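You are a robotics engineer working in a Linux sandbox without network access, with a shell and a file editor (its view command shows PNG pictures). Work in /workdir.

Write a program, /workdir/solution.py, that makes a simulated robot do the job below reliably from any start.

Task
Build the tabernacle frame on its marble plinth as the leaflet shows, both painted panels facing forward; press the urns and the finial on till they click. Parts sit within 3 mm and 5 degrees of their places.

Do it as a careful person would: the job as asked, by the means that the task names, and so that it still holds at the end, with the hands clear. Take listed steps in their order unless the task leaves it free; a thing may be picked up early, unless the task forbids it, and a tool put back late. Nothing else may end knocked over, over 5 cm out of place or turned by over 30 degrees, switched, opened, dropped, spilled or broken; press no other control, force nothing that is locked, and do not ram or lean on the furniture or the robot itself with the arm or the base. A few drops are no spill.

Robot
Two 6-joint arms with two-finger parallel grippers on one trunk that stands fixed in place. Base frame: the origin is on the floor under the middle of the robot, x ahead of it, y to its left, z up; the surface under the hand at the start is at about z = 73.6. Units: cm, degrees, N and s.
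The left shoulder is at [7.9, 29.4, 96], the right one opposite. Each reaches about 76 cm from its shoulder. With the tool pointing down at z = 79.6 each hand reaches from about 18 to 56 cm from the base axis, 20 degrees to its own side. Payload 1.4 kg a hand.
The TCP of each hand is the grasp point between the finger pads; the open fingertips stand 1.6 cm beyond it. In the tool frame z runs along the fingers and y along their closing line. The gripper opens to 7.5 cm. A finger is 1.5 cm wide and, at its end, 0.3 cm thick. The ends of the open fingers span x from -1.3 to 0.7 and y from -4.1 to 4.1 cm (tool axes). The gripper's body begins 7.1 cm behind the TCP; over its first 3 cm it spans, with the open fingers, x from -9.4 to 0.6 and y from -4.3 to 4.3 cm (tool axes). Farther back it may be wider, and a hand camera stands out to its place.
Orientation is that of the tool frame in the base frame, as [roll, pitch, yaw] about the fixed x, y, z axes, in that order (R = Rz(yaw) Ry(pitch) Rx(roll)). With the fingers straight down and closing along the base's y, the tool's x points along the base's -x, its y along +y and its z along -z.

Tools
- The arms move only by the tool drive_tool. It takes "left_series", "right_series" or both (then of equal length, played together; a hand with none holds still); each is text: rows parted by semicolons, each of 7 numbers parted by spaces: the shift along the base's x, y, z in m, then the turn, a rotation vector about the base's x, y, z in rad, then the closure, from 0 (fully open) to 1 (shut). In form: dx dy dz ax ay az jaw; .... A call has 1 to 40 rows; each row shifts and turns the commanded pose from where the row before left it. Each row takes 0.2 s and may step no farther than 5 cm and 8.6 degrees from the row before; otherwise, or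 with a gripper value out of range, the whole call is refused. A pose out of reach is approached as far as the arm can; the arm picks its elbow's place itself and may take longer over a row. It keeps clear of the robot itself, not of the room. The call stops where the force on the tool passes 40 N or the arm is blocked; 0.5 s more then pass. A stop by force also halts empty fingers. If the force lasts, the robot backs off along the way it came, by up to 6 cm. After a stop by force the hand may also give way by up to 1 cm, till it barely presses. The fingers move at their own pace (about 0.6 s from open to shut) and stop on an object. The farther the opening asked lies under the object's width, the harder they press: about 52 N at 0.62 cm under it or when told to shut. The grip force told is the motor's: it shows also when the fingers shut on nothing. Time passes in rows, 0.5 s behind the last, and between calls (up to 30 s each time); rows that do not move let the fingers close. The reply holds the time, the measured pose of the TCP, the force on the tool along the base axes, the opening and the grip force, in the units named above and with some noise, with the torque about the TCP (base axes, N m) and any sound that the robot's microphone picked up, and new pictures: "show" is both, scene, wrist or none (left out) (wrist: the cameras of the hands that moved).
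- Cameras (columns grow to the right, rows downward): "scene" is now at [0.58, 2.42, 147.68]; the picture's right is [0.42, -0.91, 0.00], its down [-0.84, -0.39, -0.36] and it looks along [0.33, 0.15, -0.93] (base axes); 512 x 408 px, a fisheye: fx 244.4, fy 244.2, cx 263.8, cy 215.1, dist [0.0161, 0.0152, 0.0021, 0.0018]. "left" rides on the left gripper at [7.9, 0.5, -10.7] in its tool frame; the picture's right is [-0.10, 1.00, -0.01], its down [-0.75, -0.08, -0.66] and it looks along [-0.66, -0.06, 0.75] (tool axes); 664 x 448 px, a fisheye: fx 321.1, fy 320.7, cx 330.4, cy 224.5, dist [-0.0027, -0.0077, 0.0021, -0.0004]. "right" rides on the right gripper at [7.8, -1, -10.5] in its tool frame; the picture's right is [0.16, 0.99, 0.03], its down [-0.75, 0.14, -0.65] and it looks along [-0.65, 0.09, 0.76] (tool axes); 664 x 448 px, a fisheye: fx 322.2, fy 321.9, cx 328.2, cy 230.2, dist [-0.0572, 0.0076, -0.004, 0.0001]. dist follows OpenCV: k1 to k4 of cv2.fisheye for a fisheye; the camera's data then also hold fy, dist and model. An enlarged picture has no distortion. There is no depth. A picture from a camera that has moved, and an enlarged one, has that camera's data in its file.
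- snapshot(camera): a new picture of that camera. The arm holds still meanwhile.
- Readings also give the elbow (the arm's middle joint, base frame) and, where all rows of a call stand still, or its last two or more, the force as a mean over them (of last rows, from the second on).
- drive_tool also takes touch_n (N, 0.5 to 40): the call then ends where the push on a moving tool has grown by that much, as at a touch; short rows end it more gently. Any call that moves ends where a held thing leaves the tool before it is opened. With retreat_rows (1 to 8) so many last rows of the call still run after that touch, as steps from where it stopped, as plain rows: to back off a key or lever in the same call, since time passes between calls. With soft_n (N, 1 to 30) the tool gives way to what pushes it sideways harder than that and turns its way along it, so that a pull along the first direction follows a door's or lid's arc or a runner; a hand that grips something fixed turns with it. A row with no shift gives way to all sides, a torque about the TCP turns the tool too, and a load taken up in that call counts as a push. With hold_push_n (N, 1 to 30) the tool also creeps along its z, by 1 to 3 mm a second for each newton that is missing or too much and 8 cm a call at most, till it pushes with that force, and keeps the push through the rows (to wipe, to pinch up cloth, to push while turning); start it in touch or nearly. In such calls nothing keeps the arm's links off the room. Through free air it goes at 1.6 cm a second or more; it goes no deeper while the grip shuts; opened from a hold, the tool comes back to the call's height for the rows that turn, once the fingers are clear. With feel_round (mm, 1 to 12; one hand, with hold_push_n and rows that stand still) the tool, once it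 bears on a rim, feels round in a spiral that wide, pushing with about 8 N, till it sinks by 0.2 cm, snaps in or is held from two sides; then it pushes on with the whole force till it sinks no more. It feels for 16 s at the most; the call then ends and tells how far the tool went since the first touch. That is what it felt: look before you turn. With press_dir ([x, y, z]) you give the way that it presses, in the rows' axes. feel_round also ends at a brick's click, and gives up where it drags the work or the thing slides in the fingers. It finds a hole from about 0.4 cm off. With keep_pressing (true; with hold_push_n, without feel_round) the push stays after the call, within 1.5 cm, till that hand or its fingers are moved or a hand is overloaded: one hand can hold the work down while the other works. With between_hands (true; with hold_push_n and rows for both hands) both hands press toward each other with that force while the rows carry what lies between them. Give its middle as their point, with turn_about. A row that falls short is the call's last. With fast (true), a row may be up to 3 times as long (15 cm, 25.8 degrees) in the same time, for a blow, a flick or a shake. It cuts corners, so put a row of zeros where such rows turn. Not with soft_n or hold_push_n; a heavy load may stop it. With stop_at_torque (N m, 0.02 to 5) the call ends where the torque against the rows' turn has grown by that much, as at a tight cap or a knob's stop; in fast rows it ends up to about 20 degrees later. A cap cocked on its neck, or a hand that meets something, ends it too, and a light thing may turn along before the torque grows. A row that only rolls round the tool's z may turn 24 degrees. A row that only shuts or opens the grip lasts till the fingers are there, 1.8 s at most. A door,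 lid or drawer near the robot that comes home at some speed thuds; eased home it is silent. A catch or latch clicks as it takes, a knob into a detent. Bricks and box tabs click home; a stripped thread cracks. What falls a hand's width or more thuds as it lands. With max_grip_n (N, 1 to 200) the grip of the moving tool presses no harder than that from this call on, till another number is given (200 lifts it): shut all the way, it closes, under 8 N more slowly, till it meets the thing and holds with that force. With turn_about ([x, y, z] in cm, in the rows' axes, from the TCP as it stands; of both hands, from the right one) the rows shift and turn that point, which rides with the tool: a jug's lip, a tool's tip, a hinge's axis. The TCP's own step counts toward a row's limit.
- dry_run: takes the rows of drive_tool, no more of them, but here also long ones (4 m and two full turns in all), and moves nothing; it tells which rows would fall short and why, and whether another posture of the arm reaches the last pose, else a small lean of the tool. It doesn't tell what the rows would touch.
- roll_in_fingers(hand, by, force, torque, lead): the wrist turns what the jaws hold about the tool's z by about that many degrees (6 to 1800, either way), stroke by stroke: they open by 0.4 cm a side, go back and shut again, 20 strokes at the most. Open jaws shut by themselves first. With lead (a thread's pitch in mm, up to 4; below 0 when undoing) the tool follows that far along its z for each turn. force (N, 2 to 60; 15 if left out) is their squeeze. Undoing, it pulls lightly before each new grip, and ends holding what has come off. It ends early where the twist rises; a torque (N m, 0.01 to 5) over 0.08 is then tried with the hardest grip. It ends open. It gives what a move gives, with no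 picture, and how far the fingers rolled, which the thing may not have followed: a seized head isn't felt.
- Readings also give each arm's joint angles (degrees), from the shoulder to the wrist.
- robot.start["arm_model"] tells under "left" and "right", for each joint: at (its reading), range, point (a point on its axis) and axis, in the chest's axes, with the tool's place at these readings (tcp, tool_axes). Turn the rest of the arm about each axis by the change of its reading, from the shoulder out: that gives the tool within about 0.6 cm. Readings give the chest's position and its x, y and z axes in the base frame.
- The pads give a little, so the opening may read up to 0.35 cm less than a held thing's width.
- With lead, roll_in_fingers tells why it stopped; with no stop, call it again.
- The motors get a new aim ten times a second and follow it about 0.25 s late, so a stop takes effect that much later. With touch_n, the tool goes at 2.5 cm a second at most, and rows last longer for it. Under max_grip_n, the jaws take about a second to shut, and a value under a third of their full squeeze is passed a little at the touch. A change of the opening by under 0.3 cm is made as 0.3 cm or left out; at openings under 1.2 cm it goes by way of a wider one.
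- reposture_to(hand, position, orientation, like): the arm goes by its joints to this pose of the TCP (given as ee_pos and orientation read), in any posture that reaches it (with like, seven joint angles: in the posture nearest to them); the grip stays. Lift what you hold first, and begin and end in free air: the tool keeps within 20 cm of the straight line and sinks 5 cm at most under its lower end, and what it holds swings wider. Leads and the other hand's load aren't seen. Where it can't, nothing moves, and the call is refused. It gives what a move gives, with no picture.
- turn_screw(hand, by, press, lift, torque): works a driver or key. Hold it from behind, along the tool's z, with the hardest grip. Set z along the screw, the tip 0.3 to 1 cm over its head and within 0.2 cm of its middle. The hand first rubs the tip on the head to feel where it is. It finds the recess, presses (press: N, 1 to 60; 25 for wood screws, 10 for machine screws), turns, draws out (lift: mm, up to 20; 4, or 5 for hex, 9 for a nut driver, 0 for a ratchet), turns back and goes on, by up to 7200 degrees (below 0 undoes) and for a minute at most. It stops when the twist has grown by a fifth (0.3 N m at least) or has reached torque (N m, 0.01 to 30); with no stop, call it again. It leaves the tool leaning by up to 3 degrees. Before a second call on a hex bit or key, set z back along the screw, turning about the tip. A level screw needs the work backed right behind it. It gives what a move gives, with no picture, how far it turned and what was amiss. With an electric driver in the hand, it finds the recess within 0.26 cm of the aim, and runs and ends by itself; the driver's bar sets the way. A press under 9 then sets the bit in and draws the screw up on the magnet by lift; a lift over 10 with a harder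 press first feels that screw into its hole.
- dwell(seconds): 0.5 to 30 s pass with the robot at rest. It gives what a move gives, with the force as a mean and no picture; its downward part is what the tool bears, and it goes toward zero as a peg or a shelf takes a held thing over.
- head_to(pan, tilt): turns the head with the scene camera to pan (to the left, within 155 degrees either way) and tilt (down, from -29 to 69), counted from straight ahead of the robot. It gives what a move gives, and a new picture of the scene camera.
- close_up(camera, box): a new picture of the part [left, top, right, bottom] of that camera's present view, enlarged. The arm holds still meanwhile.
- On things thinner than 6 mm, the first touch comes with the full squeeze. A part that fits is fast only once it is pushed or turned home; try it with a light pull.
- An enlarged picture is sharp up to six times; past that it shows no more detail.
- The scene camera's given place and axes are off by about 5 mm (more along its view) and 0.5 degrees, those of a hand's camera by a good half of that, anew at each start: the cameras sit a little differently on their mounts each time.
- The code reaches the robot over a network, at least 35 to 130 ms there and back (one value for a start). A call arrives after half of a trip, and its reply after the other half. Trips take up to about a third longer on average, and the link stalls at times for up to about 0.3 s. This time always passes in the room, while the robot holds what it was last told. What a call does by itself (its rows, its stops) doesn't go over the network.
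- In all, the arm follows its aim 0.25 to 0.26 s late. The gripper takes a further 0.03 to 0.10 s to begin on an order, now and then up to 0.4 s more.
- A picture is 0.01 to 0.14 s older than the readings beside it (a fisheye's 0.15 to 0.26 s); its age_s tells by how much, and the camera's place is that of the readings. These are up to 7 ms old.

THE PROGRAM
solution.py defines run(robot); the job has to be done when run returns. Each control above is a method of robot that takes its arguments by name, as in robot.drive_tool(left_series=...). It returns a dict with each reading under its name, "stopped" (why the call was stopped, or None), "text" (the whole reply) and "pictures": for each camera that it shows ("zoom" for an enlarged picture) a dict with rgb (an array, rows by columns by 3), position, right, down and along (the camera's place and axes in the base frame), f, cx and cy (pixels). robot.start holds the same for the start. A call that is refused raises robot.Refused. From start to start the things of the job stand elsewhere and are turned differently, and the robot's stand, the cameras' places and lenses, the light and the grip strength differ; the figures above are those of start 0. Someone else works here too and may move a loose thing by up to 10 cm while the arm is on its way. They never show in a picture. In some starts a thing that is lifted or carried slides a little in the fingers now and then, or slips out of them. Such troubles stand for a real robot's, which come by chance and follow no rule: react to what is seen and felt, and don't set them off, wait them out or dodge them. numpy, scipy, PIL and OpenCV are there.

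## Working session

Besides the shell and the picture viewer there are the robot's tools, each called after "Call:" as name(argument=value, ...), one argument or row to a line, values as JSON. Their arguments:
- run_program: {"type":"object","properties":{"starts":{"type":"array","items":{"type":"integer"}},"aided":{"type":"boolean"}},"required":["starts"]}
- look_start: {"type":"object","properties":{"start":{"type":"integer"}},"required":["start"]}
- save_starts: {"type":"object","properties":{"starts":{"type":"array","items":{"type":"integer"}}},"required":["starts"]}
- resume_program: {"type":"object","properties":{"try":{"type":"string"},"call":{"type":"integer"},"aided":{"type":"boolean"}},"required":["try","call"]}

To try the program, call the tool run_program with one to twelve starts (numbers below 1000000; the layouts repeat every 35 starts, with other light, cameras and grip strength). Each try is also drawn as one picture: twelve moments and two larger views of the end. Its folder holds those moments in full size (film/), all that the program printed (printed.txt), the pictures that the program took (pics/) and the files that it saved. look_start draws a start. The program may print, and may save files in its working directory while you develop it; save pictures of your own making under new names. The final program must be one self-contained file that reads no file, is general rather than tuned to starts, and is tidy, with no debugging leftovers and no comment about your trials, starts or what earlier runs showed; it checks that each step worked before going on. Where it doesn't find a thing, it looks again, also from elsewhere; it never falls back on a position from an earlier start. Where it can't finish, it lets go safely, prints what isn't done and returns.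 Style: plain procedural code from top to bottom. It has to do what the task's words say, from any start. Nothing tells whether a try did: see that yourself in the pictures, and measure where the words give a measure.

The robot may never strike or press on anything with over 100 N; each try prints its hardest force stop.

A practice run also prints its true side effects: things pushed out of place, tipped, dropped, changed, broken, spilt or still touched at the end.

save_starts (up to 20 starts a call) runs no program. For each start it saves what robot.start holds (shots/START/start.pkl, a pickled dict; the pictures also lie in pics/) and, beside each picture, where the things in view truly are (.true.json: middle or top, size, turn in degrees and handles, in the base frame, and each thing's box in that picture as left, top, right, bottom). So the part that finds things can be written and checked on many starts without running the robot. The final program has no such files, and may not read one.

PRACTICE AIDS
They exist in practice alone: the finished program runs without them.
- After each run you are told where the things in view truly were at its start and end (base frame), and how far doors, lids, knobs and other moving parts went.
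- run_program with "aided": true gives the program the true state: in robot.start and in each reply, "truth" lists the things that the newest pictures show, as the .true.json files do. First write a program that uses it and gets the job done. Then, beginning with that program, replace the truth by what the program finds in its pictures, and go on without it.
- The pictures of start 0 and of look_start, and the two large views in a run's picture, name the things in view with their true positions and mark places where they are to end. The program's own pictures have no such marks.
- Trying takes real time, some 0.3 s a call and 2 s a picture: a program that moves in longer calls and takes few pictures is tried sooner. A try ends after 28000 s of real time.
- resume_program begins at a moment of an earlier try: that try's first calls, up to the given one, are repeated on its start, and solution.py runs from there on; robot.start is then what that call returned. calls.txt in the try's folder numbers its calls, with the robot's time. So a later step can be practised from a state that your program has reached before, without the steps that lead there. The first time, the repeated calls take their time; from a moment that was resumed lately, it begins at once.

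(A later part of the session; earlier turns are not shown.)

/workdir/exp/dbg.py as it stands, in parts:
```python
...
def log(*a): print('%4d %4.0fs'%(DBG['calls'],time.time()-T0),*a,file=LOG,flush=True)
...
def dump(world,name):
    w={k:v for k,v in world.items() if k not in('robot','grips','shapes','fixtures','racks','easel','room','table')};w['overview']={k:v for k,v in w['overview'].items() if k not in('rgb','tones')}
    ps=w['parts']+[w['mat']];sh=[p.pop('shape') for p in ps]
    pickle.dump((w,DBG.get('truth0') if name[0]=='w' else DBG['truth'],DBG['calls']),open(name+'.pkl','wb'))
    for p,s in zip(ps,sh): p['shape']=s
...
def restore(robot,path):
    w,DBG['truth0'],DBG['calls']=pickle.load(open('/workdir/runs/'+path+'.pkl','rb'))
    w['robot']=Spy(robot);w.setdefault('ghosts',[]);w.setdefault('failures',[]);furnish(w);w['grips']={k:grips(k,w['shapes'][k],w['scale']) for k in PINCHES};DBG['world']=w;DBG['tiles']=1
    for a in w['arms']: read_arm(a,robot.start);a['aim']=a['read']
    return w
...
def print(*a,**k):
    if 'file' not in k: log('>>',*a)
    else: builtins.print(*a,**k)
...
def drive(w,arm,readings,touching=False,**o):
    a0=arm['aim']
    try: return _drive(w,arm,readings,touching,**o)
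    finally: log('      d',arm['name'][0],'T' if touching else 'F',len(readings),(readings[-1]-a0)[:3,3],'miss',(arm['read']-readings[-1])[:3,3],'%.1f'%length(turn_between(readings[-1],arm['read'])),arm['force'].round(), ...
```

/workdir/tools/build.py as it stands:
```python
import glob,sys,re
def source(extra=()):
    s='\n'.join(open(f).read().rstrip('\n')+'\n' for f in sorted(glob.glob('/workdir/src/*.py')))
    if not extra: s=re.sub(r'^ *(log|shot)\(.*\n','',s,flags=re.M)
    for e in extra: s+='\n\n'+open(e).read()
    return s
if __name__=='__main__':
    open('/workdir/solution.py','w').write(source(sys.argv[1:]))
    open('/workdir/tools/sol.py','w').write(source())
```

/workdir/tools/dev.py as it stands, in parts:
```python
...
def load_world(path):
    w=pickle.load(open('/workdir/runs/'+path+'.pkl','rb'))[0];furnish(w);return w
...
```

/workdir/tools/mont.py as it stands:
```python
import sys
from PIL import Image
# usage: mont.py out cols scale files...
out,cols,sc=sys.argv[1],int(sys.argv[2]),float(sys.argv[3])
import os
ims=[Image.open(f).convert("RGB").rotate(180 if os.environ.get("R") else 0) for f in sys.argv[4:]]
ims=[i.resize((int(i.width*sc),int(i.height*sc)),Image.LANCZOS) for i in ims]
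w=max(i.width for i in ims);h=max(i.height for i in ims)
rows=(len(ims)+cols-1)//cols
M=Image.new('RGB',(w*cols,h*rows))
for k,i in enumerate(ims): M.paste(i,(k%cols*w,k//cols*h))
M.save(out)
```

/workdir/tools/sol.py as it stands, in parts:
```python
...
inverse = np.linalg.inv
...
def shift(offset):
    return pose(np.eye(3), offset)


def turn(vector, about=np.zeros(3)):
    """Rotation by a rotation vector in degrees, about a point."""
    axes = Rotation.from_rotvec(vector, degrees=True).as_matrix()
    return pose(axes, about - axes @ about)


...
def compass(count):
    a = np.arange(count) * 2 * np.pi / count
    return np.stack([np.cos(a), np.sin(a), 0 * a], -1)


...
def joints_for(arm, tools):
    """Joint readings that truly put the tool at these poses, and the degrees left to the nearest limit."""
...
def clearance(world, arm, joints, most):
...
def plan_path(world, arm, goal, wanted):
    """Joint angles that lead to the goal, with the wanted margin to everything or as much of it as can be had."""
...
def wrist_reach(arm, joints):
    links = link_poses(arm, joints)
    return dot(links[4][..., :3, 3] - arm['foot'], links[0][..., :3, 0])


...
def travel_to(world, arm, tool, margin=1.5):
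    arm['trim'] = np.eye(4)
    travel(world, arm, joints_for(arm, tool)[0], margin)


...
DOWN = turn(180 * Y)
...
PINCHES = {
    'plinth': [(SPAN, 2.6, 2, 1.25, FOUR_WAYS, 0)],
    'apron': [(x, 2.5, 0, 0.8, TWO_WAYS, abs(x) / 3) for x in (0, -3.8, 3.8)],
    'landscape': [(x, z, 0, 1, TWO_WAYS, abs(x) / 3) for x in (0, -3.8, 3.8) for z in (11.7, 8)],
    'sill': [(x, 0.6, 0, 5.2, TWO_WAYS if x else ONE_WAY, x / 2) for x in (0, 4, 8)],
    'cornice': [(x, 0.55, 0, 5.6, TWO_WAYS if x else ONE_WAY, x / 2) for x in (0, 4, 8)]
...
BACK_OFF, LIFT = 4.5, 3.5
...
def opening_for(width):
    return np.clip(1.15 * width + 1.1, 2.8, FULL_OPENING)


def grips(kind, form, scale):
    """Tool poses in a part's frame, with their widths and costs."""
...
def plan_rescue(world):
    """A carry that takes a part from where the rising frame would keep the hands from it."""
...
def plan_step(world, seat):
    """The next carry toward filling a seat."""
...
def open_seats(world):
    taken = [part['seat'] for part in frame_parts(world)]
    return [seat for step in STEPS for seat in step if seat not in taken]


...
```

```bash
cd /workdir && cat > tools/lg.sh <<'EOF'
# lg.sh RUN from to [all]
f=/workdir/runs/$1/log.txt
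if [ -n "$4" ]; then awk -v a=$2 -v b=$3 '$1>=a && $1<=b' $f | cut -c1-5,11-200; else awk -v a=$2 -v b=$3 '$1>=a && $1<=b' $f | grep -v -e '  d [lr] ' -e '  views' | cut -c1-5,11-200; fi
EOF
bash tools/lg.sh 029_start7 66 110; ls runs/029_start7/o00[6-9]*
```

```text
  66    look left [ 57.  40.  90.  47. 101. -92.] m0.90 d0.10 a0.18
  68    look left [ 56.  46.  91.  41. 101. -93.] m0.89 d0.19 a0.29
  75    look left [ 55.  43.  90.  45. 101. -94.] m0.89 d0.12 a0.18
  75    held apron m1.01 [0.08 0.07 0.02] [0.05 0.15 0.12] w 0.67
  78    look left [ 28.  63.  45.  68.  82. 103.] m0.94 d0.19 a0.23
  79    held apron m0.92 [-0.05  0.02  0.09] [-0.21 -0.38  0.  ] w 0.67
  82    look left [ 28.  64.  51.  61.  81. 103.] m0.94 d0.09 a0.13
  83    held apron m0.96 [ 0.  0. -0.] [ 0. -0.  0.] w 0.67
  83      hov [0. 0. 0.] [ 0.21  0.41 -0.14] [0.1 0.1 0.3] sight 66
  85    look left [ 28.  64.  51.  61.  81. 104.] m0.93 d0.04 a0.09
  86    held apron m0.96 [ 0.  0. -0.] [ 0. -0.  0.] w 0.67
  86      hov [0. 0. 0.] [-0.01 -0.02  0.03] [0.  0.1 0.3] sight 66
  87      low -0.23 [ 0.14 -0.11  0.53] [-0.3 -0.3  0.3] [ 1. -1.  2.]
  90    look left [ 28.  64.  52.  60.  81. 104.] m0.93 d0.07 a0.11
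  91    held apron m0.93 [ 0.  0. -0.] [ 0. -0.  0.] w 0.67
  91      hov [-0.09 -0.2   0.  ] [ 0.02  0.13 -0.14] [-0.2 -0.1 -0. ] sight 66
  93    look left [ 28.  64.  52.  60.  81. 104.] m0.93 d0.09 a0.11
  94    held apron m0.92 [-0.03 -0.01 -0.09] [-0.1  -0.04 -0.02] w 0.67
  94      hov [-0.09 -0.2   0.  ] [0.03 0.04 0.08] [-0.1 -0.  -0. ] sight 66
  95      low -0.23 [ 0.16 -0.29  0.59] [-0.4 -0.5 -0.1] [-1.  1.  2.]
  98    look left [ 28.  64.  52.  60.  81. 103.] m0.93 d0.08 a0.08
  99    held apron m0.94 [0. 0. 0.] [ 0. -0.  0.] w 0.67
  99      hov [0.09 0.2  0.  ] [-0.08 -0.06 -0.07] [ 0.  -0.   0.1] sight 66
 101    look left [ 28.  64.  51.  61.  81. 103.] m0.93 d0.09 a0.13
 102    held apron m0.96 [0. 0. 0.] [ 0. -0.  0.] w 0.67
 102      hov [0.09 0.2  0.  ] [ 0.24 -0.07  0.34] [-0.2 -0.3  0. ] sight 66
 104    look left [ 28.  64.  53.  60.  81. 103.] m0.93 d0.08 a0.10
 105    held apron m0.96 [0. 0. 0.] [ 0. -0.  0.] w 0.67
 105      hov [0.09 0.2  0.  ] [-0.09  0.16 -0.26] [0.1 0.1 0.1] sight 66
 107    look left [ 28.  64.  51.  61.  81. 103.] m0.93 d0.13 a0.18
 108    held apron m0.96 [0. 0. 0.] [ 0. -0.  0.] w 0.67
 108      hov [0.09 0.2  0.  ] [0.13 0.06 0.06] [-0.   0.1  0.2] sight 66
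 109      low -0.23 [0.38 0.14 0.54] [-0.3 -0.3  0.2] [-0.  0.  3.]
runs/029_start7/o0075_apron.jpg
runs/029_start7/o0079_apron.jpg
runs/029_start7/o0079_apron_s.jpg
runs/029_start7/o0083_apron.jpg
runs/029_start7/o0083_apron_s.jpg
runs/029_start7/o0086_apron.jpg
runs/029_start7/o0086_apron_s.jpg
runs/029_start7/o0091_apron.jpg
runs/029_start7/o0091_apron_s.jpg
runs/029_start7/o0094_apron.jpg
runs/029_start7/o0094_apron_s.jpg
runs/029_start7/o0099_apron.jpg
runs/029_start7/o0099_apron_s.jpg
```

```bash
cd /workdir && bash tools/lg.sh 029_start7 80 110 all | grep -v -e look -e held -e views; bash tools/lg.sh 029_start7 110 330 | grep -e low -e '==' -e wig -e seen; python tools/mont.py v/a.png 2 1.4 runs/029_start7/o0086_apron.jpg runs/029_start7/o0086_apron_s.jpg
```

```text
  80        d l F 6 [ 0.11  0.33 -2.19] miss [0.05 0.02 0.07] 0.4 [-2.  1.  1.] [ 28.  64.  49.  63.  81. 103.] 
  81        d l F 15 [-0.05 -0.03 -0.82] miss [ 0.05  0.27 -0.12] 0.3 [-2.  1.  1.] [ 28.  64.  51.  61.  81. 103.] 
  83      hov [0. 0. 0.] [ 0.21  0.41 -0.14] [0.1 0.1 0.3] sight 66
  84        d l F 15 [-0.16 -0.39  0.15] miss [-0.01 -0.04  0.03] 0.4 [-2.  2.  0.] [ 28.  64.  51.  61.  81. 104.] 
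  86      hov [0. 0. 0.] [-0.01 -0.02  0.03] [0.  0.1 0.3] sight 66
  87        d l T 8 [ 0.05  0.02 -1.28] miss [ 0.13 -0.07  0.76] 0.5 [ 1. -1.  2.] [ 28.  64.  52.  59.  81. 104.] 
  87      low -0.23 [ 0.14 -0.11  0.53] [-0.3 -0.3  0.3] [ 1. -1.  2.]
  88        d l T 7 [0.   0.04 1.25] miss [ 0.07 -0.09 -0.11] 0.4 [-2.  1. -0.] [ 28.  64.  51.  60.  81. 103.] 
  89        d l F 15 [-0.09 -0.2   0.  ] miss [-0.05  0.07 -0.12] 0.2 [-1.  1. -1.] [ 28.  64.  52.  60.  81. 103.] 
  91      hov [-0.09 -0.2   0.  ] [ 0.02  0.13 -0.14] [-0.2 -0.1 -0. ] sight 66
  92        d l F 15 [ 0.02 -0.09  0.13] miss [-0.01  0.03 -0.  ] 0.1 [-2.  2. -1.] [ 28.  64.  52.  61.  81. 104.] 
  94      hov [-0.09 -0.2   0.  ] [0.03 0.04 0.08] [-0.1 -0.  -0. ] sight 66
  95        d l T 8 [ 0.02  0.   -1.32] miss [ 0.19 -0.11  0.83] 0.5 [-1.  1.  2.] [ 28.  64.  52.  59.  81. 104.] 
  95      low -0.23 [ 0.16 -0.29  0.59] [-0.4 -0.5 -0.1] [-1.  1.  2.]
  96        d l T 7 [-0.03 -0.03  1.25] miss [-0.09  0.   -0.32] 0.2 [-3.  2. -1.] [ 28.  64.  52.  60.  81. 104.] 
  97        d l F 15 [ 0.19  0.41 -0.01] miss [-0.09 -0.1  -0.06] 0.1 [-1.  0. -0.] [ 28.  64.  52.  60.  81. 103.] 
  99      hov [0.09 0.2  0.  ] [-0.08 -0.06 -0.07] [ 0.  -0.   0.1] sight 66
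 100        d l F 15 [0.13 0.08 0.09] miss [ 0.16 -0.06  0.32] 0.3 [ 2. -1.  0.] [ 28.  64.  51.  61.  81. 103.] 
 102      hov [0.09 0.2  0.  ] [ 0.24 -0.07  0.34] [-0.2 -0.3  0. ] sight 66
 103        d l F 15 [-0.19  0.1  -0.37] miss [-0.11  0.13 -0.23] 0.2 [ 2. -1.  1.] [ 28.  64.  53.  60.  81. 103.] 
 105      hov [0.09 0.2  0.  ] [-0.09  0.16 -0.26] [0.1 0.1 0.1] sight 66
 106        d l F 15 [ 0.13 -0.12  0.28] miss [ 0.1  -0.    0.07] 0.1 [ 2. -2.  0.] [ 28.  64.  51.  61.  81. 103.] 
 108      hov [0.09 0.2  0.  ] [0.13 0.06 0.06] [-0.   0.1  0.2] sight 66
 109        d l T 8 [ 0.01  0.02 -1.31] miss [ 0.14 -0.1   0.78] 0.5 [-0.  0.  3.] [ 28.  64.  52.  59.  81. 103.] 
 109      low -0.23 [0.38 0.14 0.54] [-0.3 -0.3  0.2] [-0.  0.  3.]
 110        d l T 7 [-0.14 -0.05  1.25] miss [-0.04  0.05 -0.42] 0.2 [ 6. -3. -1.] [ 28.  64.  52.  60.  81. 103.] 
 117      low -0.23 [ 0.02 -0.22  0.54] [-0.4 -0.6  0.5] [-2.  1.  1.]
 131      low -0.23 [0.32 0.01 0.57] [-0.  -0.2 -0.3] [ 1. -0.  2.]
 142      low -0.23 [ 0.18 -0.3   0.55] [-0.1 -0.2  0.1] [ 0. -0.  2.]
 156      low -0.23 [0.12 0.18 0.54] [-0.2 -0.6  0.3] [ 3. -1.  3.]
 182  == apron 11 left True w0.8 tilt 0 0
 211      low -0.23 [ 0.18 -0.04  0.54] [-0.2 -0.5  0.1] [ 2. -1.  2.]
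 219      low -0.23 [-0.02 -0.27  0.49] [-0.2 -0.1 -0.1] [-0.  0.  2.]
 227      low -0.23 [0.25 0.04 0.55] [-0.4 -0.8 -0.1] [ 2. -1.  3.]
 232      low -0.23 [-0.08 -0.06  0.18] [-0.3 -0.2 -0.2] [ 2. -1.  1.]
 233      low -0.40 [-0.07 -0.1  -0.02] [-0.3 -0.3 -0.2] [ 2. -0.  2.]
 237     seen [0.94 0.76 0.78 0.78] [ 0.03 -0.02  0.01] [ 0.06  0.11 -0.28]
 237  == pedestal 8 left True w3.6 tilt 0 0
 263      low 0.34 [ 0.16 -0.06  1.03] [-0.2 -0.2  0.1] [ 3. -1.  2.]
 277      low 0.34 [ 0.41 -0.08  1.04] [ 0.1 -0.9  0.2] [ 3. -1.  3.]
 282      low 0.34 [0.11 0.08 1.05] [-0.  -0.2  0.1] [-2.  1.  3.]
 296      low 0.34 [-0.06  0.15  1.19] [-0.2  0.   0.6] [1. 1. 3.]
 304      low 0.34 [ 0.32 -0.13  1.17] [-0.2 -0.2  0.1] [ 3. -0.  4.]
 318      low 0.34 [ 0.28 -0.12  1.17] [-0.2 -0.4 -0.3] [1. 2. 4.]
 326      low 0.34 [-0.17  0.16  1.14] [ 0.1  0.2 -0.4] [-5.  4.  3.]
```

View /workdir/v/a.png

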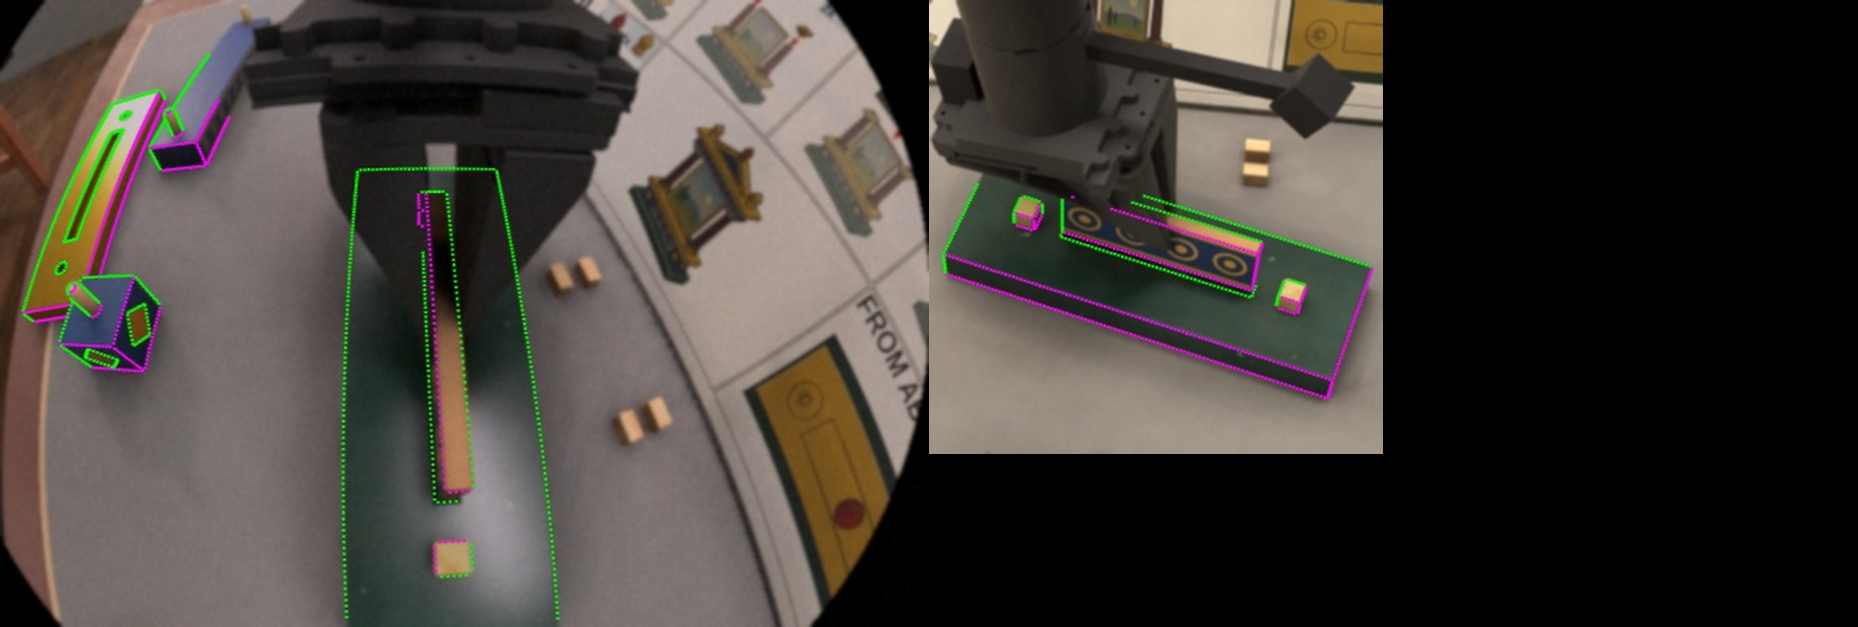

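```bash
cd /workdir && F="grep -e low -e == -e wig -e seen -e >>"; bash tools/lg.sh 029_start2 310 540 | $F; echo; bash tools/lg.sh 029_start6 400 610 | $F
```

```text
 320      low 0.04 [-0.08  0.02  0.09] [-0.   0.1  0.4] [1. 1. 1.]
 321      low -0.40 [-0.06  0.03  0.07] [-0.   0.1  0.3] [1. 0. 3.]
 325     seen [0.89 0.75 0.37 0.14] [-0.02 -0.01  0.04] [0.01 0.17 0.  ]
 327  == landscape 8 right True w0.9 tilt 20 20
 352      low -0.05 [-0.03  0.14  0.69] [ 0.2 -0.2  0.1] [4. 5. 6.]
 360      low -0.05 [-0.06  0.    0.69] [ 0.7 -0.3  0.1] [2. 3. 3.]
 365      low -0.05 [0.28 0.25 0.67] [ 0.3 -0.1  0.1] [3. 4. 5.]
 373      low -0.05 [-0.22  0.08  0.73] [-0.1 -0.  -0. ] [4. 5. 4.]
 378      low -0.05 [ 0.19 -0.1   0.28] [-0.  -0.2 -0.2] [-1. -1.  1.]
 379      low -0.40 [ 0.25 -0.05  0.02] [ 0.1 -0.4 -0.1] [1. 1. 1.]
 383     seen [0.85 0.52 0.65 0.69] [0.02 0.   0.01] [-0.02  0.1  -0.2 ]
 383  == capital 21 right False w2.8 tilt 30 30
 383  >> Setback: no clear way for the right arm
 393  == capital 12 right True w2.8 tilt 40 40
 416      low 0.44 [ 0.03 -0.06  0.37] [-0.1  0.   0. ] [3. 4. 1.]
 417      low 0.00 [0.14 0.08 0.3 ] [ 0.2 -0.2  0.1] [1. 2. 2.]
 421      low 0.44 [0.23 0.29 1.31] [ 1.2 -1.2  0. ] [1. 1. 2.]
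 429      low 0.44 [0.67 0.59 1.24] [ 1.2 -1.2  0. ] [3. 4. 3.]
 433      low 0.44 [0.21 0.71 1.24] [ 1.5 -1.3  0.4] [3. 3. 3.]
 437      low 0.44 [0.67 0.44 1.28] [ 1.8 -1.2 -0.2] [2. 3. 3.]
 441      low 0.44 [0.35 0.25 1.24] [ 1.  -1.2 -0.1] [4. 4. 3.]
 447      low 0.44 [0.41 0.81 1.26] [ 1.7 -1.4  0.3] [2. 3. 3.]
 448  >> Setback: the capital does not go onto its seat
 470  == capital 14 left True w2.8 tilt 30 30
 493      low 0.44 [0.11 0.02 0.83] [-0.4 -0.6 -0.2] [-0. -1.  1.]
 494      wig      [0.21 0.06 0.44] [-0.2 -0.4 -0. ] [-1. -2.  1.]
 495      low 0.00 [0.1  0.09 0.19] [-0.1 -0.3 -0.2] [ 1. -0.  1.]
 499     seen [0.85 0.56 0.68 0.68] [0.08 0.04 0.01] [-0.09  0.16  0.12]
 501  == capital 23 right True w2.8 tilt 30 30
 525      low 0.44 [0.03 0.03 0.67] [ 0.  -0.   0.1] [2. 1. 1.]
 526      low 0.00 [0.01 0.07 0.37] [ 0.1 -0.1  0.2] [-0. -0.  1.]
 527      wig      [-0.05  0.   -0.04] [-0.2  0.2  0.1] [-2. -1. -0.]
 531     seen [0.86 0.65 0.6  0.5 ] [-0.07 -0.04 -0.02] [ 0.07 -0.16  0.05]
 532  == frieze 8 left True w3.6 tilt 20 20

 406      low -0.03 [ 0.13 -0.02  0.1 ] [-0.1 -0.4  0.1] [ 2. -1.  0.]
 407      low -0.40 [ 0.09 -0.02  0.01] [-0.2 -0.4  0.1] [ 4. -2.  4.]
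 411     seen [0.91 0.68 0.71 0.61] [ 0.01 -0.03 -0.  ] [ 0.1   0.15 -0.6 ]
 411  == capital 8 left True w2.9 tilt 10 10
 430      low 0.51 [-0.04  0.01  0.55] [ 0.2  0.  -0.2] [ 2. -1.  1.]
 431      low 0.00 [ 0.08 -0.08  0.12] [-0.  -0.3 -0.3] [ 2. -1.  1.]
 435     seen [0.84 0.31 0.15 0.4 ] [-0.    0.   -0.01] [-0.04 -0.05  0.2 ]
 435  == capital 11 left True w2.9 tilt 30 30
 453      low 0.51 [-0.02 -0.08  0.63] [-0.1 -0.2  0.1] [ 4. -1.  2.]
 454      low 0.00 [ 0.02 -0.1   0.27] [-0.2 -0.3 -0. ] [ 2. -1.  2.]
 460      low 0.51 [ 0.48 -0.17  1.2 ] [-1.  -1.8 -0.1] [ 4. -2.  4.]
 466      low 0.51 [ 0.58 -0.5   1.28] [-0.7 -1.4  0.1] [ 5. -3.  3.]
 474      low 0.51 [ 0.48 -0.07  1.24] [-0.6 -1.3 -0.2] [ 4. -2.  3.]
 484      low 0.51 [ 0.42 -0.45  1.29] [-0.8 -1.4  0.1] [ 3. -2.  3.]
 492      low 0.51 [ 0.29 -0.25  1.22] [-0.8 -1.4  0.1] [ 5. -2.  3.]
 496      low 0.51 [ 0.95 -0.34  1.27] [-1.4 -2.1 -0.2] [ 5. -2.  4.]
 497  >> Setback: the capital does not go onto its seat
 518  == capital 17 left True w2.9 tilt 40 40
 537      low 0.51 [0.03 0.05 0.47] [-0.3 -0.3  0.1] [ 1. -0.  1.]
 538      low 0.00 [0.05 0.11 0.09] [-0.3 -0.3  0.1] [ 2. -1.  2.]
 542     seen [ 0.84 -0.11 -0.02 -0.04] [ 0.    0.01 -0.02] [-0.1  -0.13 -0.02]
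 542  == frieze 8 left True w3.7 tilt 20 20
 564      low 0.07 [-0.07  0.11  0.76] [-0.2 -0.5  0.2] [ 2. -1.  4.]
 578      low 0.07 [-0.04  0.27  0.72] [-0.6 -0.4  0.4] [ 1. -1.  4.]
 586      low 0.07 [ 0.14 -0.14  0.21] [-0.  -0.2  0.1] [ 2. -1.  1.]
 587      low -0.40 [ 0.22 -0.19 -0.12] [-0.2 -0.4  0.2] [ 2. -1.  2.]
 591     seen [0.94 0.65 0.79 0.8 ] [ 0.23  0.02 -0.03] [ 0.07  0.3  -0.03]
 591  == cornice 8 left True w5.4 tilt 20 20
```

```bash
cd /workdir && ls runs/029_start7/w*.pkl | head -3 && cat > exp/e4.py <<'EOF'
def run(robot):
    w=restore(robot,'029_start7/w0040');arm=w['arms'][0];rng=np.random.default_rng(1);out=[]
    ring=0.5*np.resize(compass(4),(13,3))*np.linspace(1,0,13)[:,None]
    paths={'A':[.8*Z,*(ring+np.linspace(.8,0,13)[:,None]*Z),0*Z],
           'B':[1.2*Z,*(ring+np.linspace(1.4,1,13)[:,None]*Z),*np.outer([.8,.55,.3,.1,0,0],Z)],
           'C':[1*Z,2*Z+.6*Y,2*Z+.6*Y,2*Z,*np.outer([1.7,1.3,.9,.55,.3,.1,0,0],Z)]}
    for r,tilt,z in ((30,0,82),(42,0,81),(50,0,81),(56,25,81),(45,30,97),(54,50,97)):
        ok=None
        for h in range(-50,50,5):
            T=turn(h*Z,arm['foot'])@shift([arm['foot'][0]+r,arm['foot'][1],z])@turn(-tilt*Y)@DOWN
            q,room=joints_for(arm,np.array([T,shift(2*Z)@T]))
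            if room.min()>2 and clearance(w,arm,q[:1],4)[0]>2.5: ok=T;break
        if ok is None: log('skip',r,tilt,z);continue
        travel_to(w,arm,T);R0=arm['read'];B=turn(h*Z)[:3,:3]
        for name,path in paths.items():
            rows=[]
            for k in range(7):
                tgt=shift(rng.uniform(-.2,.2,3))@R0
                drive(w,arm,[shift(o)@tgt for o in path],True);a=arm['read']
                d=.75 if name=='A' else .5
                drive(w,arm,[shift(-d*s*Z)@tgt for s in (.2,.6,1,1)],True)
                rows.append([*((a-tgt)[:3,3]@B),*((arm['read']-a)[:3,3]@B)])
            rows=np.array(rows);log('RES',r,tilt,z,arm['joints'].round(),name,'miss',rows[:,:3].mean(0),'sd',rows[:,:3].std(0),'drift',rows[:,3:].mean(0),'sd',rows[:,3:].std(0))
EOF
python tools/build.py exp/dbg.py exp/e4.py
```

```text
runs/029_start7/w0041.pkl
runs/029_start7/w0063.pkl
runs/029_start7/w0182.pkl
```

```bash
cd /workdir && sed -i 's/w0040/w0041/' exp/e4.py && python tools/build.py exp/dbg.py exp/e4.py
```

```text
(no output)
```

Call:
resume_program(
  try="029_start7",
  call=41,
)

```text
start 7: the program ran to its end; ended at 698 s after 215 calls; force stops 0; side effects: none; picture: runs/030_start7/film.png
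truly, at the start (base frame, cm): marble plinth middle [49.5, -0.4, 75.5], turned -106.0 degrees; blue pedestal middle [35.1, 6.0, 76.3], turned -18.0 degrees; column base middle [39.6, -22.6, 75.1], turned -11.0 degrees; red column middle [50.0, -27.9, 79.5], turned 120.0 degrees; column capital middle [31.3, -28.8, 74.7], turned 164.0 degrees; blue pedestal middle [51.7, -44.8, 76.3], turned -89.0 degrees; column base middle [48.2, -39.8, 75.1], turned -113.0 degrees; red column middle [48.9, -32.2, 79.5], turned 73.0 degrees; blue apron panel middle [57.2, -1.7, 75.6], turned 88.0 degrees; gilt sill middle [32.0, 18.3, 74.5], turned 80.0 degrees; landscape panel middle [57.8, -31.5, 80.2], turned -138.0 degrees; blue frieze middle [41.3, 25.9, 75.9], turned 72.0 degrees; gilt cornice middle [52.3, 24.3, 74.8], turned -77.0 degrees; gilt pediment middle [66.3, 25.8, 76.1], turned 167.0 degrees; gilt urn middle [32.7, -10.6, 75.1], turned -51.0 degrees; gilt urn middle [36.9, -34.6, 75.1], turned 141.0 degrees
truly, at the end (base frame, cm): marble plinth middle [49.5, -0.4, 75.5], turned -106.0 degrees; blue pedestal middle [35.1, 6.0, 76.3], turned -18.0 degrees; column base middle [39.6, -22.6, 75.1], turned -11.0 degrees; red column middle [50.0, -27.9, 79.5], turned 120.0 degrees; column capital middle [31.3, -28.8, 74.7], turned 164.0 degrees; blue pedestal middle [51.7, -44.8, 76.3], turned -89.0 degrees; column base middle [48.2, -39.8, 75.1], turned -113.0 degrees; red column middle [48.9, -32.2, 79.5], turned 73.0 degrees; column capital middle [60.9, -40.5, 74.7], turned 48.0 degrees; blue apron panel middle [57.2, -1.7, 75.6], turned 88.0 degrees; gilt sill middle [32.0, 18.3, 74.5], turned 80.0 degrees; landscape panel middle [57.8, -31.5, 80.2], turned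 -138.0 degrees; blue frieze middle [41.3, 25.9, 75.9], turned 72.0 degrees; gilt cornice middle [52.3, 24.3, 74.8], turned -77.0 degrees; gilt urn middle [32.7, -10.6, 75.1], turned -51.0 degrees; gilt urn middle [36.9, -34.6, 75.1], turned 141.0 degrees
```

```bash
cd /workdir && grep -e RES -e skip runs/030_start7/log.txt | cut -c12-200
```

```text
RES 30 0 82 [ 47.  25. 113.  40.  91.   3.] A miss [-0.07 -0.11 -0.2 ] sd [0.05 0.02 0.08] drift [ 0.02 -0.01 -0.77] sd [0.04 0.02 0.04]
RES 30 0 82 [ 47.  24. 113.  41.  91.   3.] B miss [-0.05 -0.1  -0.12] sd [0.03 0.03 0.07] drift [-0.01 -0.01 -0.49] sd [0.05 0.02 0.05]
RES 30 0 82 [ 47.  25. 112.  41.  91.   3.] C miss [-0.07 -0.01 -0.02] sd [0.04 0.03 0.05] drift [ 0.   -0.02 -0.55] sd [0.03 0.02 0.05]
RES 42 0 81 [52. 50. 73. 55. 91.  2.] A miss [ 0.06 -0.12 -0.2 ] sd [0.07 0.02 0.1 ] drift [ 0.12 -0.   -0.6 ] sd [0.08 0.02 0.1 ]
RES 42 0 81 [51. 50. 71. 57. 91.  2.] B miss [ 0.16 -0.1  -0.04] sd [0.06 0.03 0.09] drift [-0.01  0.   -0.49] sd [0.09 0.06 0.04]
RES 42 0 81 [52. 50. 72. 57. 91.  2.] C miss [ 0.15 -0.07  0.06] sd [0.06 0.03 0.06] drift [ 0.01  0.01 -0.5 ] sd [0.07 0.02 0.07]
skip 50 0 81
RES 56 25 81 [52. 61. 54. 39. 91.  2.] A miss [ 0.01 -0.1  -0.24] sd [0.04 0.03 0.08] drift [ 0.15 -0.01 -0.51] sd [0.06 0.03 0.11]
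RES 56 25 81 [52. 60. 53. 40. 91.  3.] B miss [ 0.08 -0.11 -0.02] sd [0.03 0.04 0.12] drift [ 0.05  0.01 -0.39] sd [0.04 0.01 0.07]
RES 56 25 81 [52. 61. 51. 41. 91.  2.] C miss [ 0.13 -0.1   0.21] sd [0.03 0.04 0.09] drift [-0.02 -0.01 -0.5 ] sd [0.04 0.03 0.05]
RES 45 30 97 [52. 20. 86. 41. 91.  3.] A miss [-0.21 -0.    0.13] sd [0.04 0.05 0.13] drift [ 0.03 -0.02 -0.69] sd [0.05 0.03 0.04]
RES 45 30 97 [52. 21. 85. 42. 91.  3.] B miss [-0.18 -0.04  0.17] sd [0.04 0.04 0.11] drift [-0.02 -0.01 -0.46] sd [0.06 0.04 0.11]
RES 45 30 97 [51. 20. 85. 42. 91.  3.] C miss [-0.19  0.04  0.51] sd [0.04 0.02 0.06] drift [-0.04  0.01 -0.56] sd [0.06 0.03 0.06]
RES 54 50 97 [52. 25. 89. 14. 92.  3.] A miss [ 0.12 -0.12 -0.41] sd [0.03 0.04 0.12] drift [ 0.02  0.02 -0.56] sd [0.05 0.02 0.09]
RES 54 50 97 [52. 25. 87. 16. 92.  3.] B miss [ 0.14 -0.11 -0.28] sd [0.02 0.04 0.08] drift [ 0.03 -0.01 -0.43] sd [0.06 0.03 0.06]
RES 54 50 97 [51. 25. 87. 16. 91.  3.] C miss [ 0.15 -0.1  -0.06] sd [0.03 0.04 0.05] drift [ 0.03 -0.   -0.49] sd [0.02 0.04 0.06]
```

```bash
cd /workdir; bash tools/lg.sh 029_start4 505 530 all | cut -c1-150; bash tools/lg.sh 029_start6 715 730 all | cut -c1-150;  bash tools/lg.sh 029_start7 326 353 all | cut -c1-150
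```

```text
 505    look right [-31.  13. 129.  41.  84.  64.] m0.92 d0.58 a0.52
 506        d r F 4 [-0.04  0.1  -0.67] miss [-0.06 -0.01 -0.01] 0.2 [ 1. -1.  0.] [-31.  14. 130.  39.  85.  65.] 
 507        d r F 8 [ 0.09  0.39 -4.08] miss [ 0.15 -0.14  0.09] 0.3 [-0. -1.  2.] [-30.  20. 133.  29.  85.  66.] 
 508    look right [-30.  20. 133.  29.  84.  66.] m0.92 d0.43 a0.57
 509        d r F 4 [-0.11  0.28 -0.35] miss [-0.06  0.03 -0.06] 0.3 [-0. -1.  2.] [-29.  21. 134.  28.  85.  67.] 
 510        d r F 3 [0. 0. 0.] miss [-0.04  0.   -0.1 ] 0.1 [ 0. -1.  1.] [-29.  21. 134.  28.  85.  67.] 
 511        d r F 7 [0.   0.04 3.51] miss [-0.23  0.16 -0.26] 0.4 [-0. -0. -3.] [-29.  15. 132.  36.  85.  67.] 
 512        d r F 3 [0. 0. 0.] miss [0. 0. 0.] 0.0 [-0. -0. -1.] [-29.  15. 132.  36.  85.  67.] 
 513    look right [-29.  15. 132.  36.  85.  67.] m0.55 d0.00 a0.00
 514    views [array([ 0.92, 97.63]), array([ 0.91, 77.29])] [0.44 0.97] 2
 514    held urn m0.97 [-0.07  0.06 -0.11] [-0.14 -0.68  0.1 ] w 2.13
 514  >> Setback: no clear way for the right arm
 515        d r F 4 [ 0.03  0.04 -0.05] miss [ 0.01 -0.01  0.04] 0.1 [-0. -1. -0.] [-29.  15. 132.  36.  85.  67.] 
 516        d r F 6 [0.01 0.01 2.51] miss [ 0.02 -0.02 -0.09] 0.1 [-2.  1. -1.] [-29.  11. 130.  42.  85.  67.] 
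 517    look right [-29.  11. 130.  42.  85.  67.] m0.55 d0.00 a0.00
 518    views [array([ 0.88, 88.84]), array([ 0.91, 77.29])] [0.75 0.86] 2
 518    held urn m0.86 [ 0.09 -0.   -0.18] [ 0.02  0.92 -0.11] w 2.13
 519        d r F 29 [ 0.15 18.01 -1.98] miss [ 0.15 -0.11  0.25] 0.7 [-3.  0.  0.] [ 25.  25. 116.  45.  89.  -4.] 
 520    look right [ 25.  25. 116.  45.  89.  -4.] m0.89 d0.20 a0.48
 521    views [array([ 0.87, 88.05]), array([ 0.94, 44.37])] [0.64 0.86] 2
 521    held urn m0.86 [ 0.21 -0.05 -0.25] [ 0.12  0.4  -0.28] w 2.13
 522        d r F 7 [ 0.1   0.22 -3.38] miss [0.04 0.05 0.13] 0.2 [-1. -1.  1.] [ 25.  30. 117.  39.  90.  -4.] 
 523        d r T 7 [-0.01  0.   -0.9 ] miss [0.06 0.07 0.27] 0.1 [-2. -1.  3.] [ 25.  31. 117.  38.  89.  -4.] 
 524        d r F 4 [0.06 0.07 0.27] miss [-0.03 -0.02  0.02] 0.1 [-1. -1.  0.] [ 25.  31. 117.  38.  90.  -4.] 
 525        d r F 3 [0. 0. 0.] miss [ 0.02  0.06 -0.01] 0.1 [-1. -1.  1.] [ 25.  31. 117.  38.  90.  -4.] 
 526        d r F 8 [0.38 0.19 4.49] miss [-0.19 -0.13 -0.4 ] 0.5 [-0. -1. -2.] [ 25.  26. 114.  47.  90.  -4.] 
 527    look right [ 25.  26. 113.  47.  90.  -4.] m0.91 d0.14 a0.38
 528        d r F 26 [-3.37 -5.32 54.16] miss [0.27 0.08 0.13] 0.3 [ 1. -2. -3.] [ 17. -34.  74.  50.  91.  -0.] 
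 715        d l F 8 [-0.97  1.19  4.22] miss [-0.19 -0.1   0.07] 0.2 [-5.  2. -4.] [ 26.  29.  50.  81.  82. -22.] 
 715  dump urn
 715  == urn 11 left True w2.3 tilt 46 40
 716        d l F 19 [-10.71  -8.4  -24.95] miss [ 0.19  0.11 -0.12] 0.6 [ 2. -2. -1.] [ 37.  19. 137. -15.  62. -31.] 
 717    look left [ 37.  19. 137. -15.  62. -31.] m0.85 d0.23 a0.23
 718        d l F 7 [ 0.49 -2.8  -2.6 ] miss [-0.12  0.11  0.08] 0.7 [-3.  3.  2.] [ 40.  27. 134. -22.  64. -29.] 
 719    look left [ 40.  27. 134. -22.  64. -29.] m0.83 d0.10 a0.26
 720        d l F 4 [ 0.   -0.49 -0.39] miss [-0.05 -0.1   0.1 ] 0.3 [-2.  2.  1.] [ 41.  29. 133. -23.  65. -28.] 
 721        d l F 3 [0. 0. 0.] miss [ 0.07 -0.02 -0.03] 0.1 [-1.  2.  1.] [ 41.  29. 133. -23.  65. -28.] 
 722        d l F 7 [0.03 0.04 3.49] miss [-0.19  0.09 -0.45] 0.5 [ 0. -0. -3.] [ 41.  22. 132. -15.  65. -28.] 
 723        d l F 3 [0. 0. 0.] miss [0. 0. 0.] 0.0 [-0.  0. -2.] [ 41.  22. 132. -15.  65. -28.] 
 724    look left [ 41.  22. 132. -15.  65. -28.] m0.85 d0.12 a0.31
 724    views [array([ 0.81, 29.04])] [0.72 0.86] 2
 724    held urn m0.86 [-0.06 -0.1   0.05] [ 0.19 -0.11 -0.04] w 2.1
 724  >> Setback: no clear way for the left arm
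 725        d l F 4 [ 0.05 -0.01  0.03] miss [-0.01  0.02 -0.01] 0.1 [ 0.  1. -1.] [ 41.  22. 132. -15.  64. -28.] 
 726        d l F 6 [0.01 0.03 2.49] miss [ 0.09 -0.06 -0.04] 0.1 [-0.  0. -2.] [ 41.  18. 130.  -9.  64. -28.] 
 727    look left [ 41.  18. 130.  -9.  64. -28.] m0.81 d0.13 a0.17
 727    views [array([ 1.  , 28.25])] [0.82 0.96] 2
 727    held urn m0.96 [-0.05 -0.03  0.08] [ 0.1  -0.07  0.04] w 2.1
 728        d l F 10 [  6.12 -14.02  -1.65] miss [0.19 0.05 0.56] 0.7 [-1.  2.  0.] [52. 42. 95. -6. 84. -7.] 
 729    look left [52. 42. 95. -6. 84. -7.] m0.83 d0.09 a0.26
 729    views [array([ 0.96, 28.25])] [0.96 0.95] 2
 729    held urn m0.96 [0. 0. 0.] [ 0. -0. -0.] w 2.1
 730        d l F 7 [-0.27 -0.03 -3.44] miss [ 0.07 -0.16  0.21] 0.2 [-1.  1.  1.] [ 52.  47.  95. -10.  84.  -6.] 
 326        d l T 8 [ 0.05 -0.   -1.13] miss [ 0.02 -0.02  0.8 ] 0.1 [-5.  4.  3.] [24. 62. 52. 64. 91. 98.] 
 326      low 0.34 [-0.17  0.16  1.14] [ 0.1  0.2 -0.4] [-5.  4.  3.]
 327        d l T 7 [0.04 0.   1.26] miss [-0.04 -0.02 -0.38] 0.3 [ 2.  0. -1.] [24. 62. 53. 64. 91. 98.] 
 327  >> Setback: the pedestal does not go onto its seat
 328        d l F 4 [-0.04 -0.02 -0.38] miss [ 0.01 -0.02 -0.02] 0.0 [1. 2. 1.] [24. 62. 53. 64. 91. 98.] 
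 329        d l F 6 [-0.    0.03  2.5 ] miss [-0.22 -0.31 -0.5 ] 0.6 [-3.  2. -1.] [24. 61. 50. 68. 91. 98.] 
 330    look left [24. 61. 50. 68. 91. 98.] m0.90 d0.16 a0.24
 331    views [array([  0.92, 129.4 ]), array([  0.87, 107.1 ])] [0.9  0.86] 2
 331    held pedestal m0.90 [0. 0. 0.] [ 0.  0. -0.] w 3.55
 332        d l F 27 [-15.94  -7.1   -1.6 ] miss [-0.21 -0.6   0.26] 1.5 [ 2. -3. -1.] [47. 54. 67. 59. 90. 17.] 
 333    look left [47. 54. 67. 59. 90. 17.] m0.67 d0.43 a0.45
 334    views [array([  0.79, 127.4 ]), array([  0.69, 123.9 ])] [0.58 0.7 ] 38
 334    held pedestal m0.70 [ 0.22  0.11 -0.42] [-0.79 -2.3   0.02] w 3.55
 335        d l F 7 [ 0.34  0.7  -3.44] miss [ 0.03 -0.07  0.5 ] 0.5 [-4.  4.  1.] [46. 57. 68. 55. 90. 16.] 
 336        d l F 4 [-0.03  0.07 -0.5 ] miss [-0.02  0.03 -0.1 ] 0.2 [-4.  4.  0.] [45. 58. 68. 55. 90. 16.] 
 337        d l T 7 [-0.01 -0.01 -0.9 ] miss [ 0.07 -0.09  0.81] 0.3 [ 0. -1.  4.] [45. 58. 68. 55. 90. 16.] 
 338        d l F 4 [ 0.07 -0.09  0.81] miss [ 0.06 -0.02  0.07] 0.1 [ 1. -2.  0.] [45. 57. 68. 55. 90. 16.] 
 339        d l F 3 [0. 0. 0.] miss [-0.08  0.03 -0.02] 0.2 [-2.  2.  1.] [45. 58. 68. 55. 89. 16.] 
 340        d l F 8 [0.23 0.02 4.5 ] miss [-0.2   0.17 -0.65] 0.7 [ 2. -2. -2.] [45. 55. 65. 62. 89. 16.] 
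 341    look left [45. 55. 64. 62. 89. 16.] m0.68 d0.52 a0.61
 342        d l F 26 [-8.2  25.51 55.26] miss [ 0.17 -0.25  0.5 ] 0.8 [-1. -1.  2.] [ 16. -34.  74.  50.  90.   0.] 
 351    find ['apron'] [('apron', 0.77, 90)] missing []
 351  dump apron
 352        d r F 33 [ 18.97  19.31 -52.89] miss [-0.08 -0.16  0.14] 0.3 [-2. -1.  1.] [18. 51. 75. 51. 61. 78.] 
 353    look right [18. 51. 75. 51. 61. 78.] m0.84 d0.05 a0.10
 353  >> Setback: no hand can bring the apron to its seat
```

```bash
cd /workdir && ls runs/029_start7/o03[2-5]* | tr '\n' ' '; python tools/mont.py v/a.png 3 1 runs/029_start7/o0325_pedestal_s.jpg runs/029_start7/o0331_pedestal.jpg runs/029_start7/o0331_pedestal_s.jpg runs/029_start7/o0334_pedestal.jpg runs/029_start7/o0334_pedestal_s.jpg runs/029_start4/o0514_urn.jpg
```

```text
runs/029_start7/o0322_pedestal.jpg runs/029_start7/o0322_pedestal_s.jpg runs/029_start7/o0325_pedestal.jpg runs/029_start7/o0325_pedestal_s.jpg runs/029_start7/o0331_pedestal.jpg runs/029_start7/o0331_pedestal_s.jpg runs/029_start7/o0334_pedestal.jpg runs/029_start7/o0334_pedestal_s.jpg runs/029_start7/o0351_find.jpg 
```

View /workdir/v/a.png

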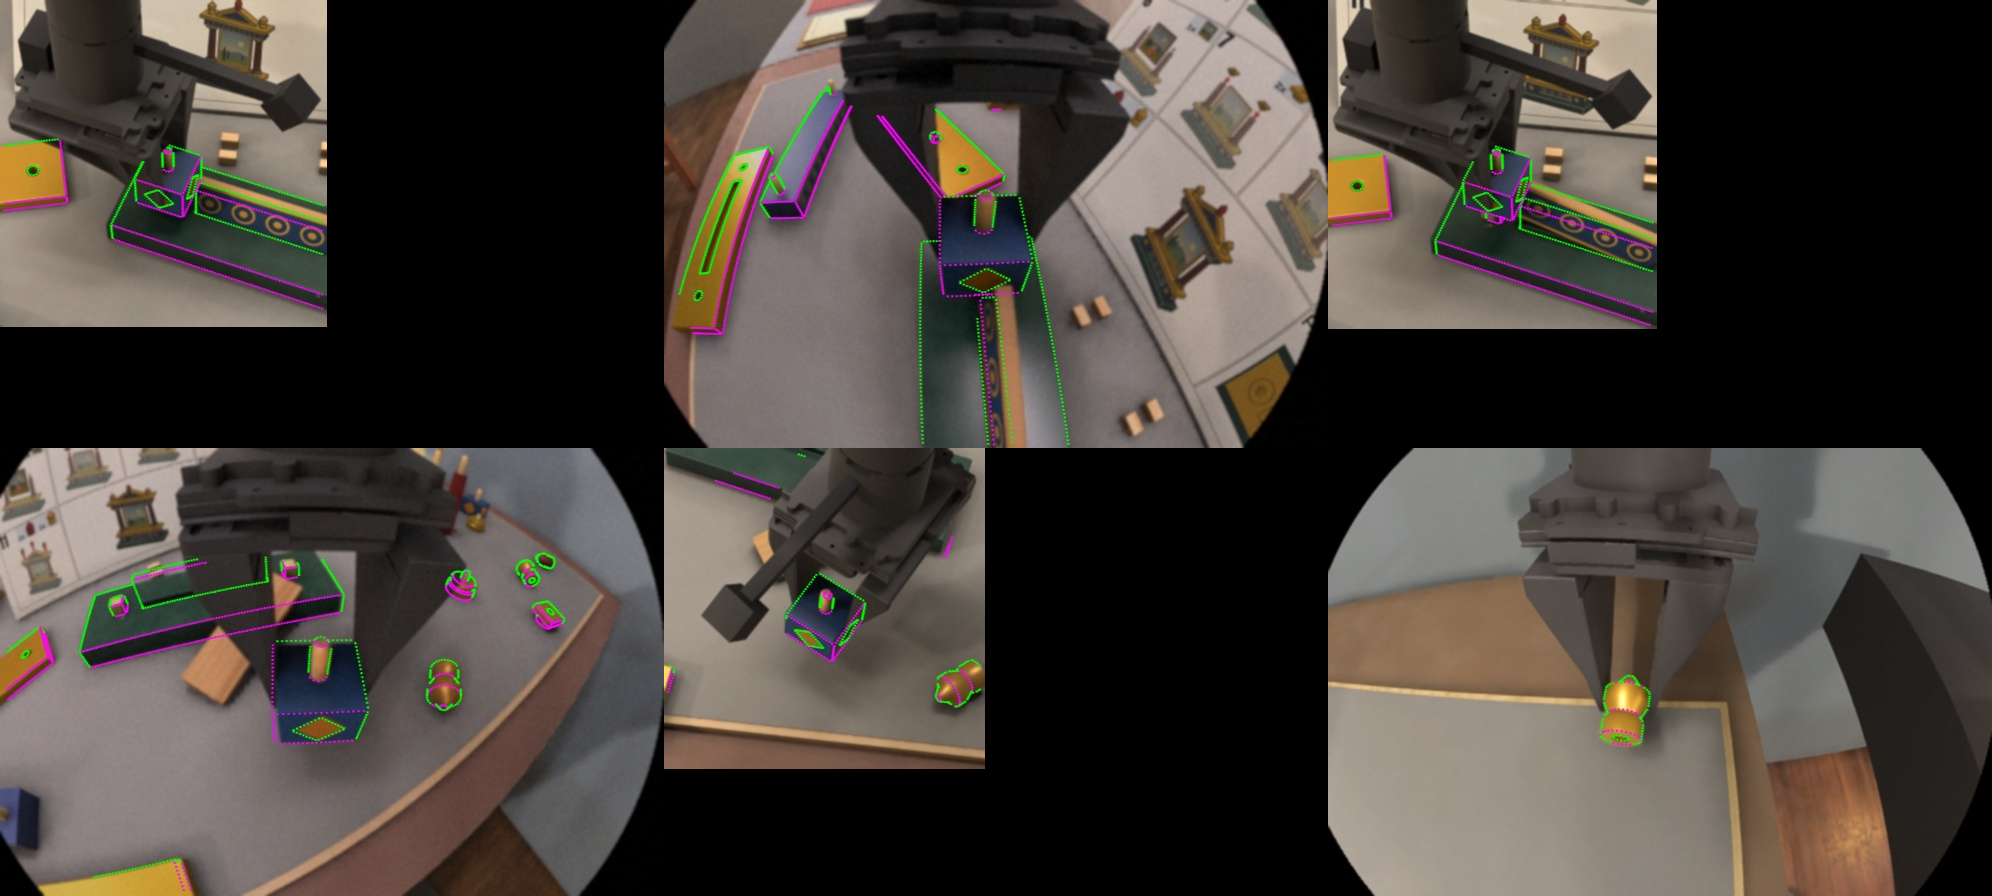

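```bash
cd /workdir/tools && cat >> dev.py <<'EOF'
def with_grips(w):
    w['grips']={k:grips(k,w['shapes'][k],w['scale']) for k in PINCHES};return w
EOF
cat > t1.py <<'EOF'
from dev import *
cases=[]
for run,wd,kd in (('029_start4',None,513),('029_start6',715,724),('029_start2',383,None)):
    if wd is None: wd=max(int(f[-8:-4]) for f in glob.glob(f'/workdir/runs/{run}/w0*.pkl') if int(f[-8:-4])<kd)
    w=with_grips(load_world('%s/w%04d'%(run,wd)));mv=plan_rescue(w) or plan_step(w,open_seats(w)[0]);side=int(mv['arm']['name']=='right')
    if kd:
        w=load_world('%s/k%04d'%(run,kd));arm=w['arms'][side];T=shift(LIFT*Z)@mv['place']@inverse(arm['held']['in_hand'])
    else: arm=mv['arm'];T=mv['tool']@shift(-BACK_OFF*Z);arm['opening']=opening_for(mv['width'])
    arm['trim']=np.eye(4);q=joints_for(arm,T)[0];ends=np.array([arm['joints'],q])
    print(run,ends.round(),clearance(w,arm,ends,3),wrist_reach(arm,ends))
    print(clearance(w,arm,np.linspace(*ends,20),3))
    for i in range(4):
        t=time.time()
        try: p=plan_path(w,arm,q,1.5);print(np.round(p)[1:-1].tolist(),time.time()-t)
        except Setback: print('fail',time.time()-t)
    cases.append((w,side,q))
pickle.dump(cases,open('/tmp/paths.pkl','wb'))
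EOF
python t1.py
```

```text
029_start4 [[-29.  15. 132.  36.  85.  67.]
 [ 68.  44.  64.   7. 155.  25.]] [2.71 2.54] [26.74 52.16]
[ 2.71  2.56  2.59  2.79  3.    3.    3.    3.    3.    3.    3.    3.    3.    2.26 -0.63 -2.32 -1.44 -2.13 -0.46  2.54]
fail 3.4307377338409424
fail 3.055542230606079
fail 3.3043179512023926
fail 3.0396342277526855
029_start6 [[ 41.  22. 132. -15.  65. -28.]
 [ -1.   3. 106.  61.  51. 103.]] [2.58 2.54] [32.97 29.85]
[ 2.58  2.55  1.41  0.5  -0.65 -1.43 -2.49 -3.15 -2.93 -2.95 -2.17 -2.28 -1.95 -1.85 -1.08 -0.12 -0.24  0.13  1.4   2.54]
fail 2.4984843730926514
[[26.0, 0.0, 120.0, 35.0, 42.0, 37.0]] 0.6445343494415283
[[25.0, 2.0, 112.0, 10.0, 49.0, 26.0]] 2.094003677368164
[[24.0, -0.0, 123.0, 34.0, 33.0, 36.0]] 1.7403855323791504
029_start2 [[49. 40. 67. 57. 94. 18.]
 [29. 46. 98. 65. 69. 38.]] [1.26 3.  ] [46.2 36.8]
[ 1.26  0.49 -0.31 -1.16 -1.81 -1.44 -0.63 -0.51 -0.09  0.55  1.27  1.78  2.24  2.73  3.    3.    3.    3.    3.    3.  ]
fail 1.6711578369140625
fail 1.6026768684387207
fail 1.6979320049285889
fail 1.7345976829528809
```

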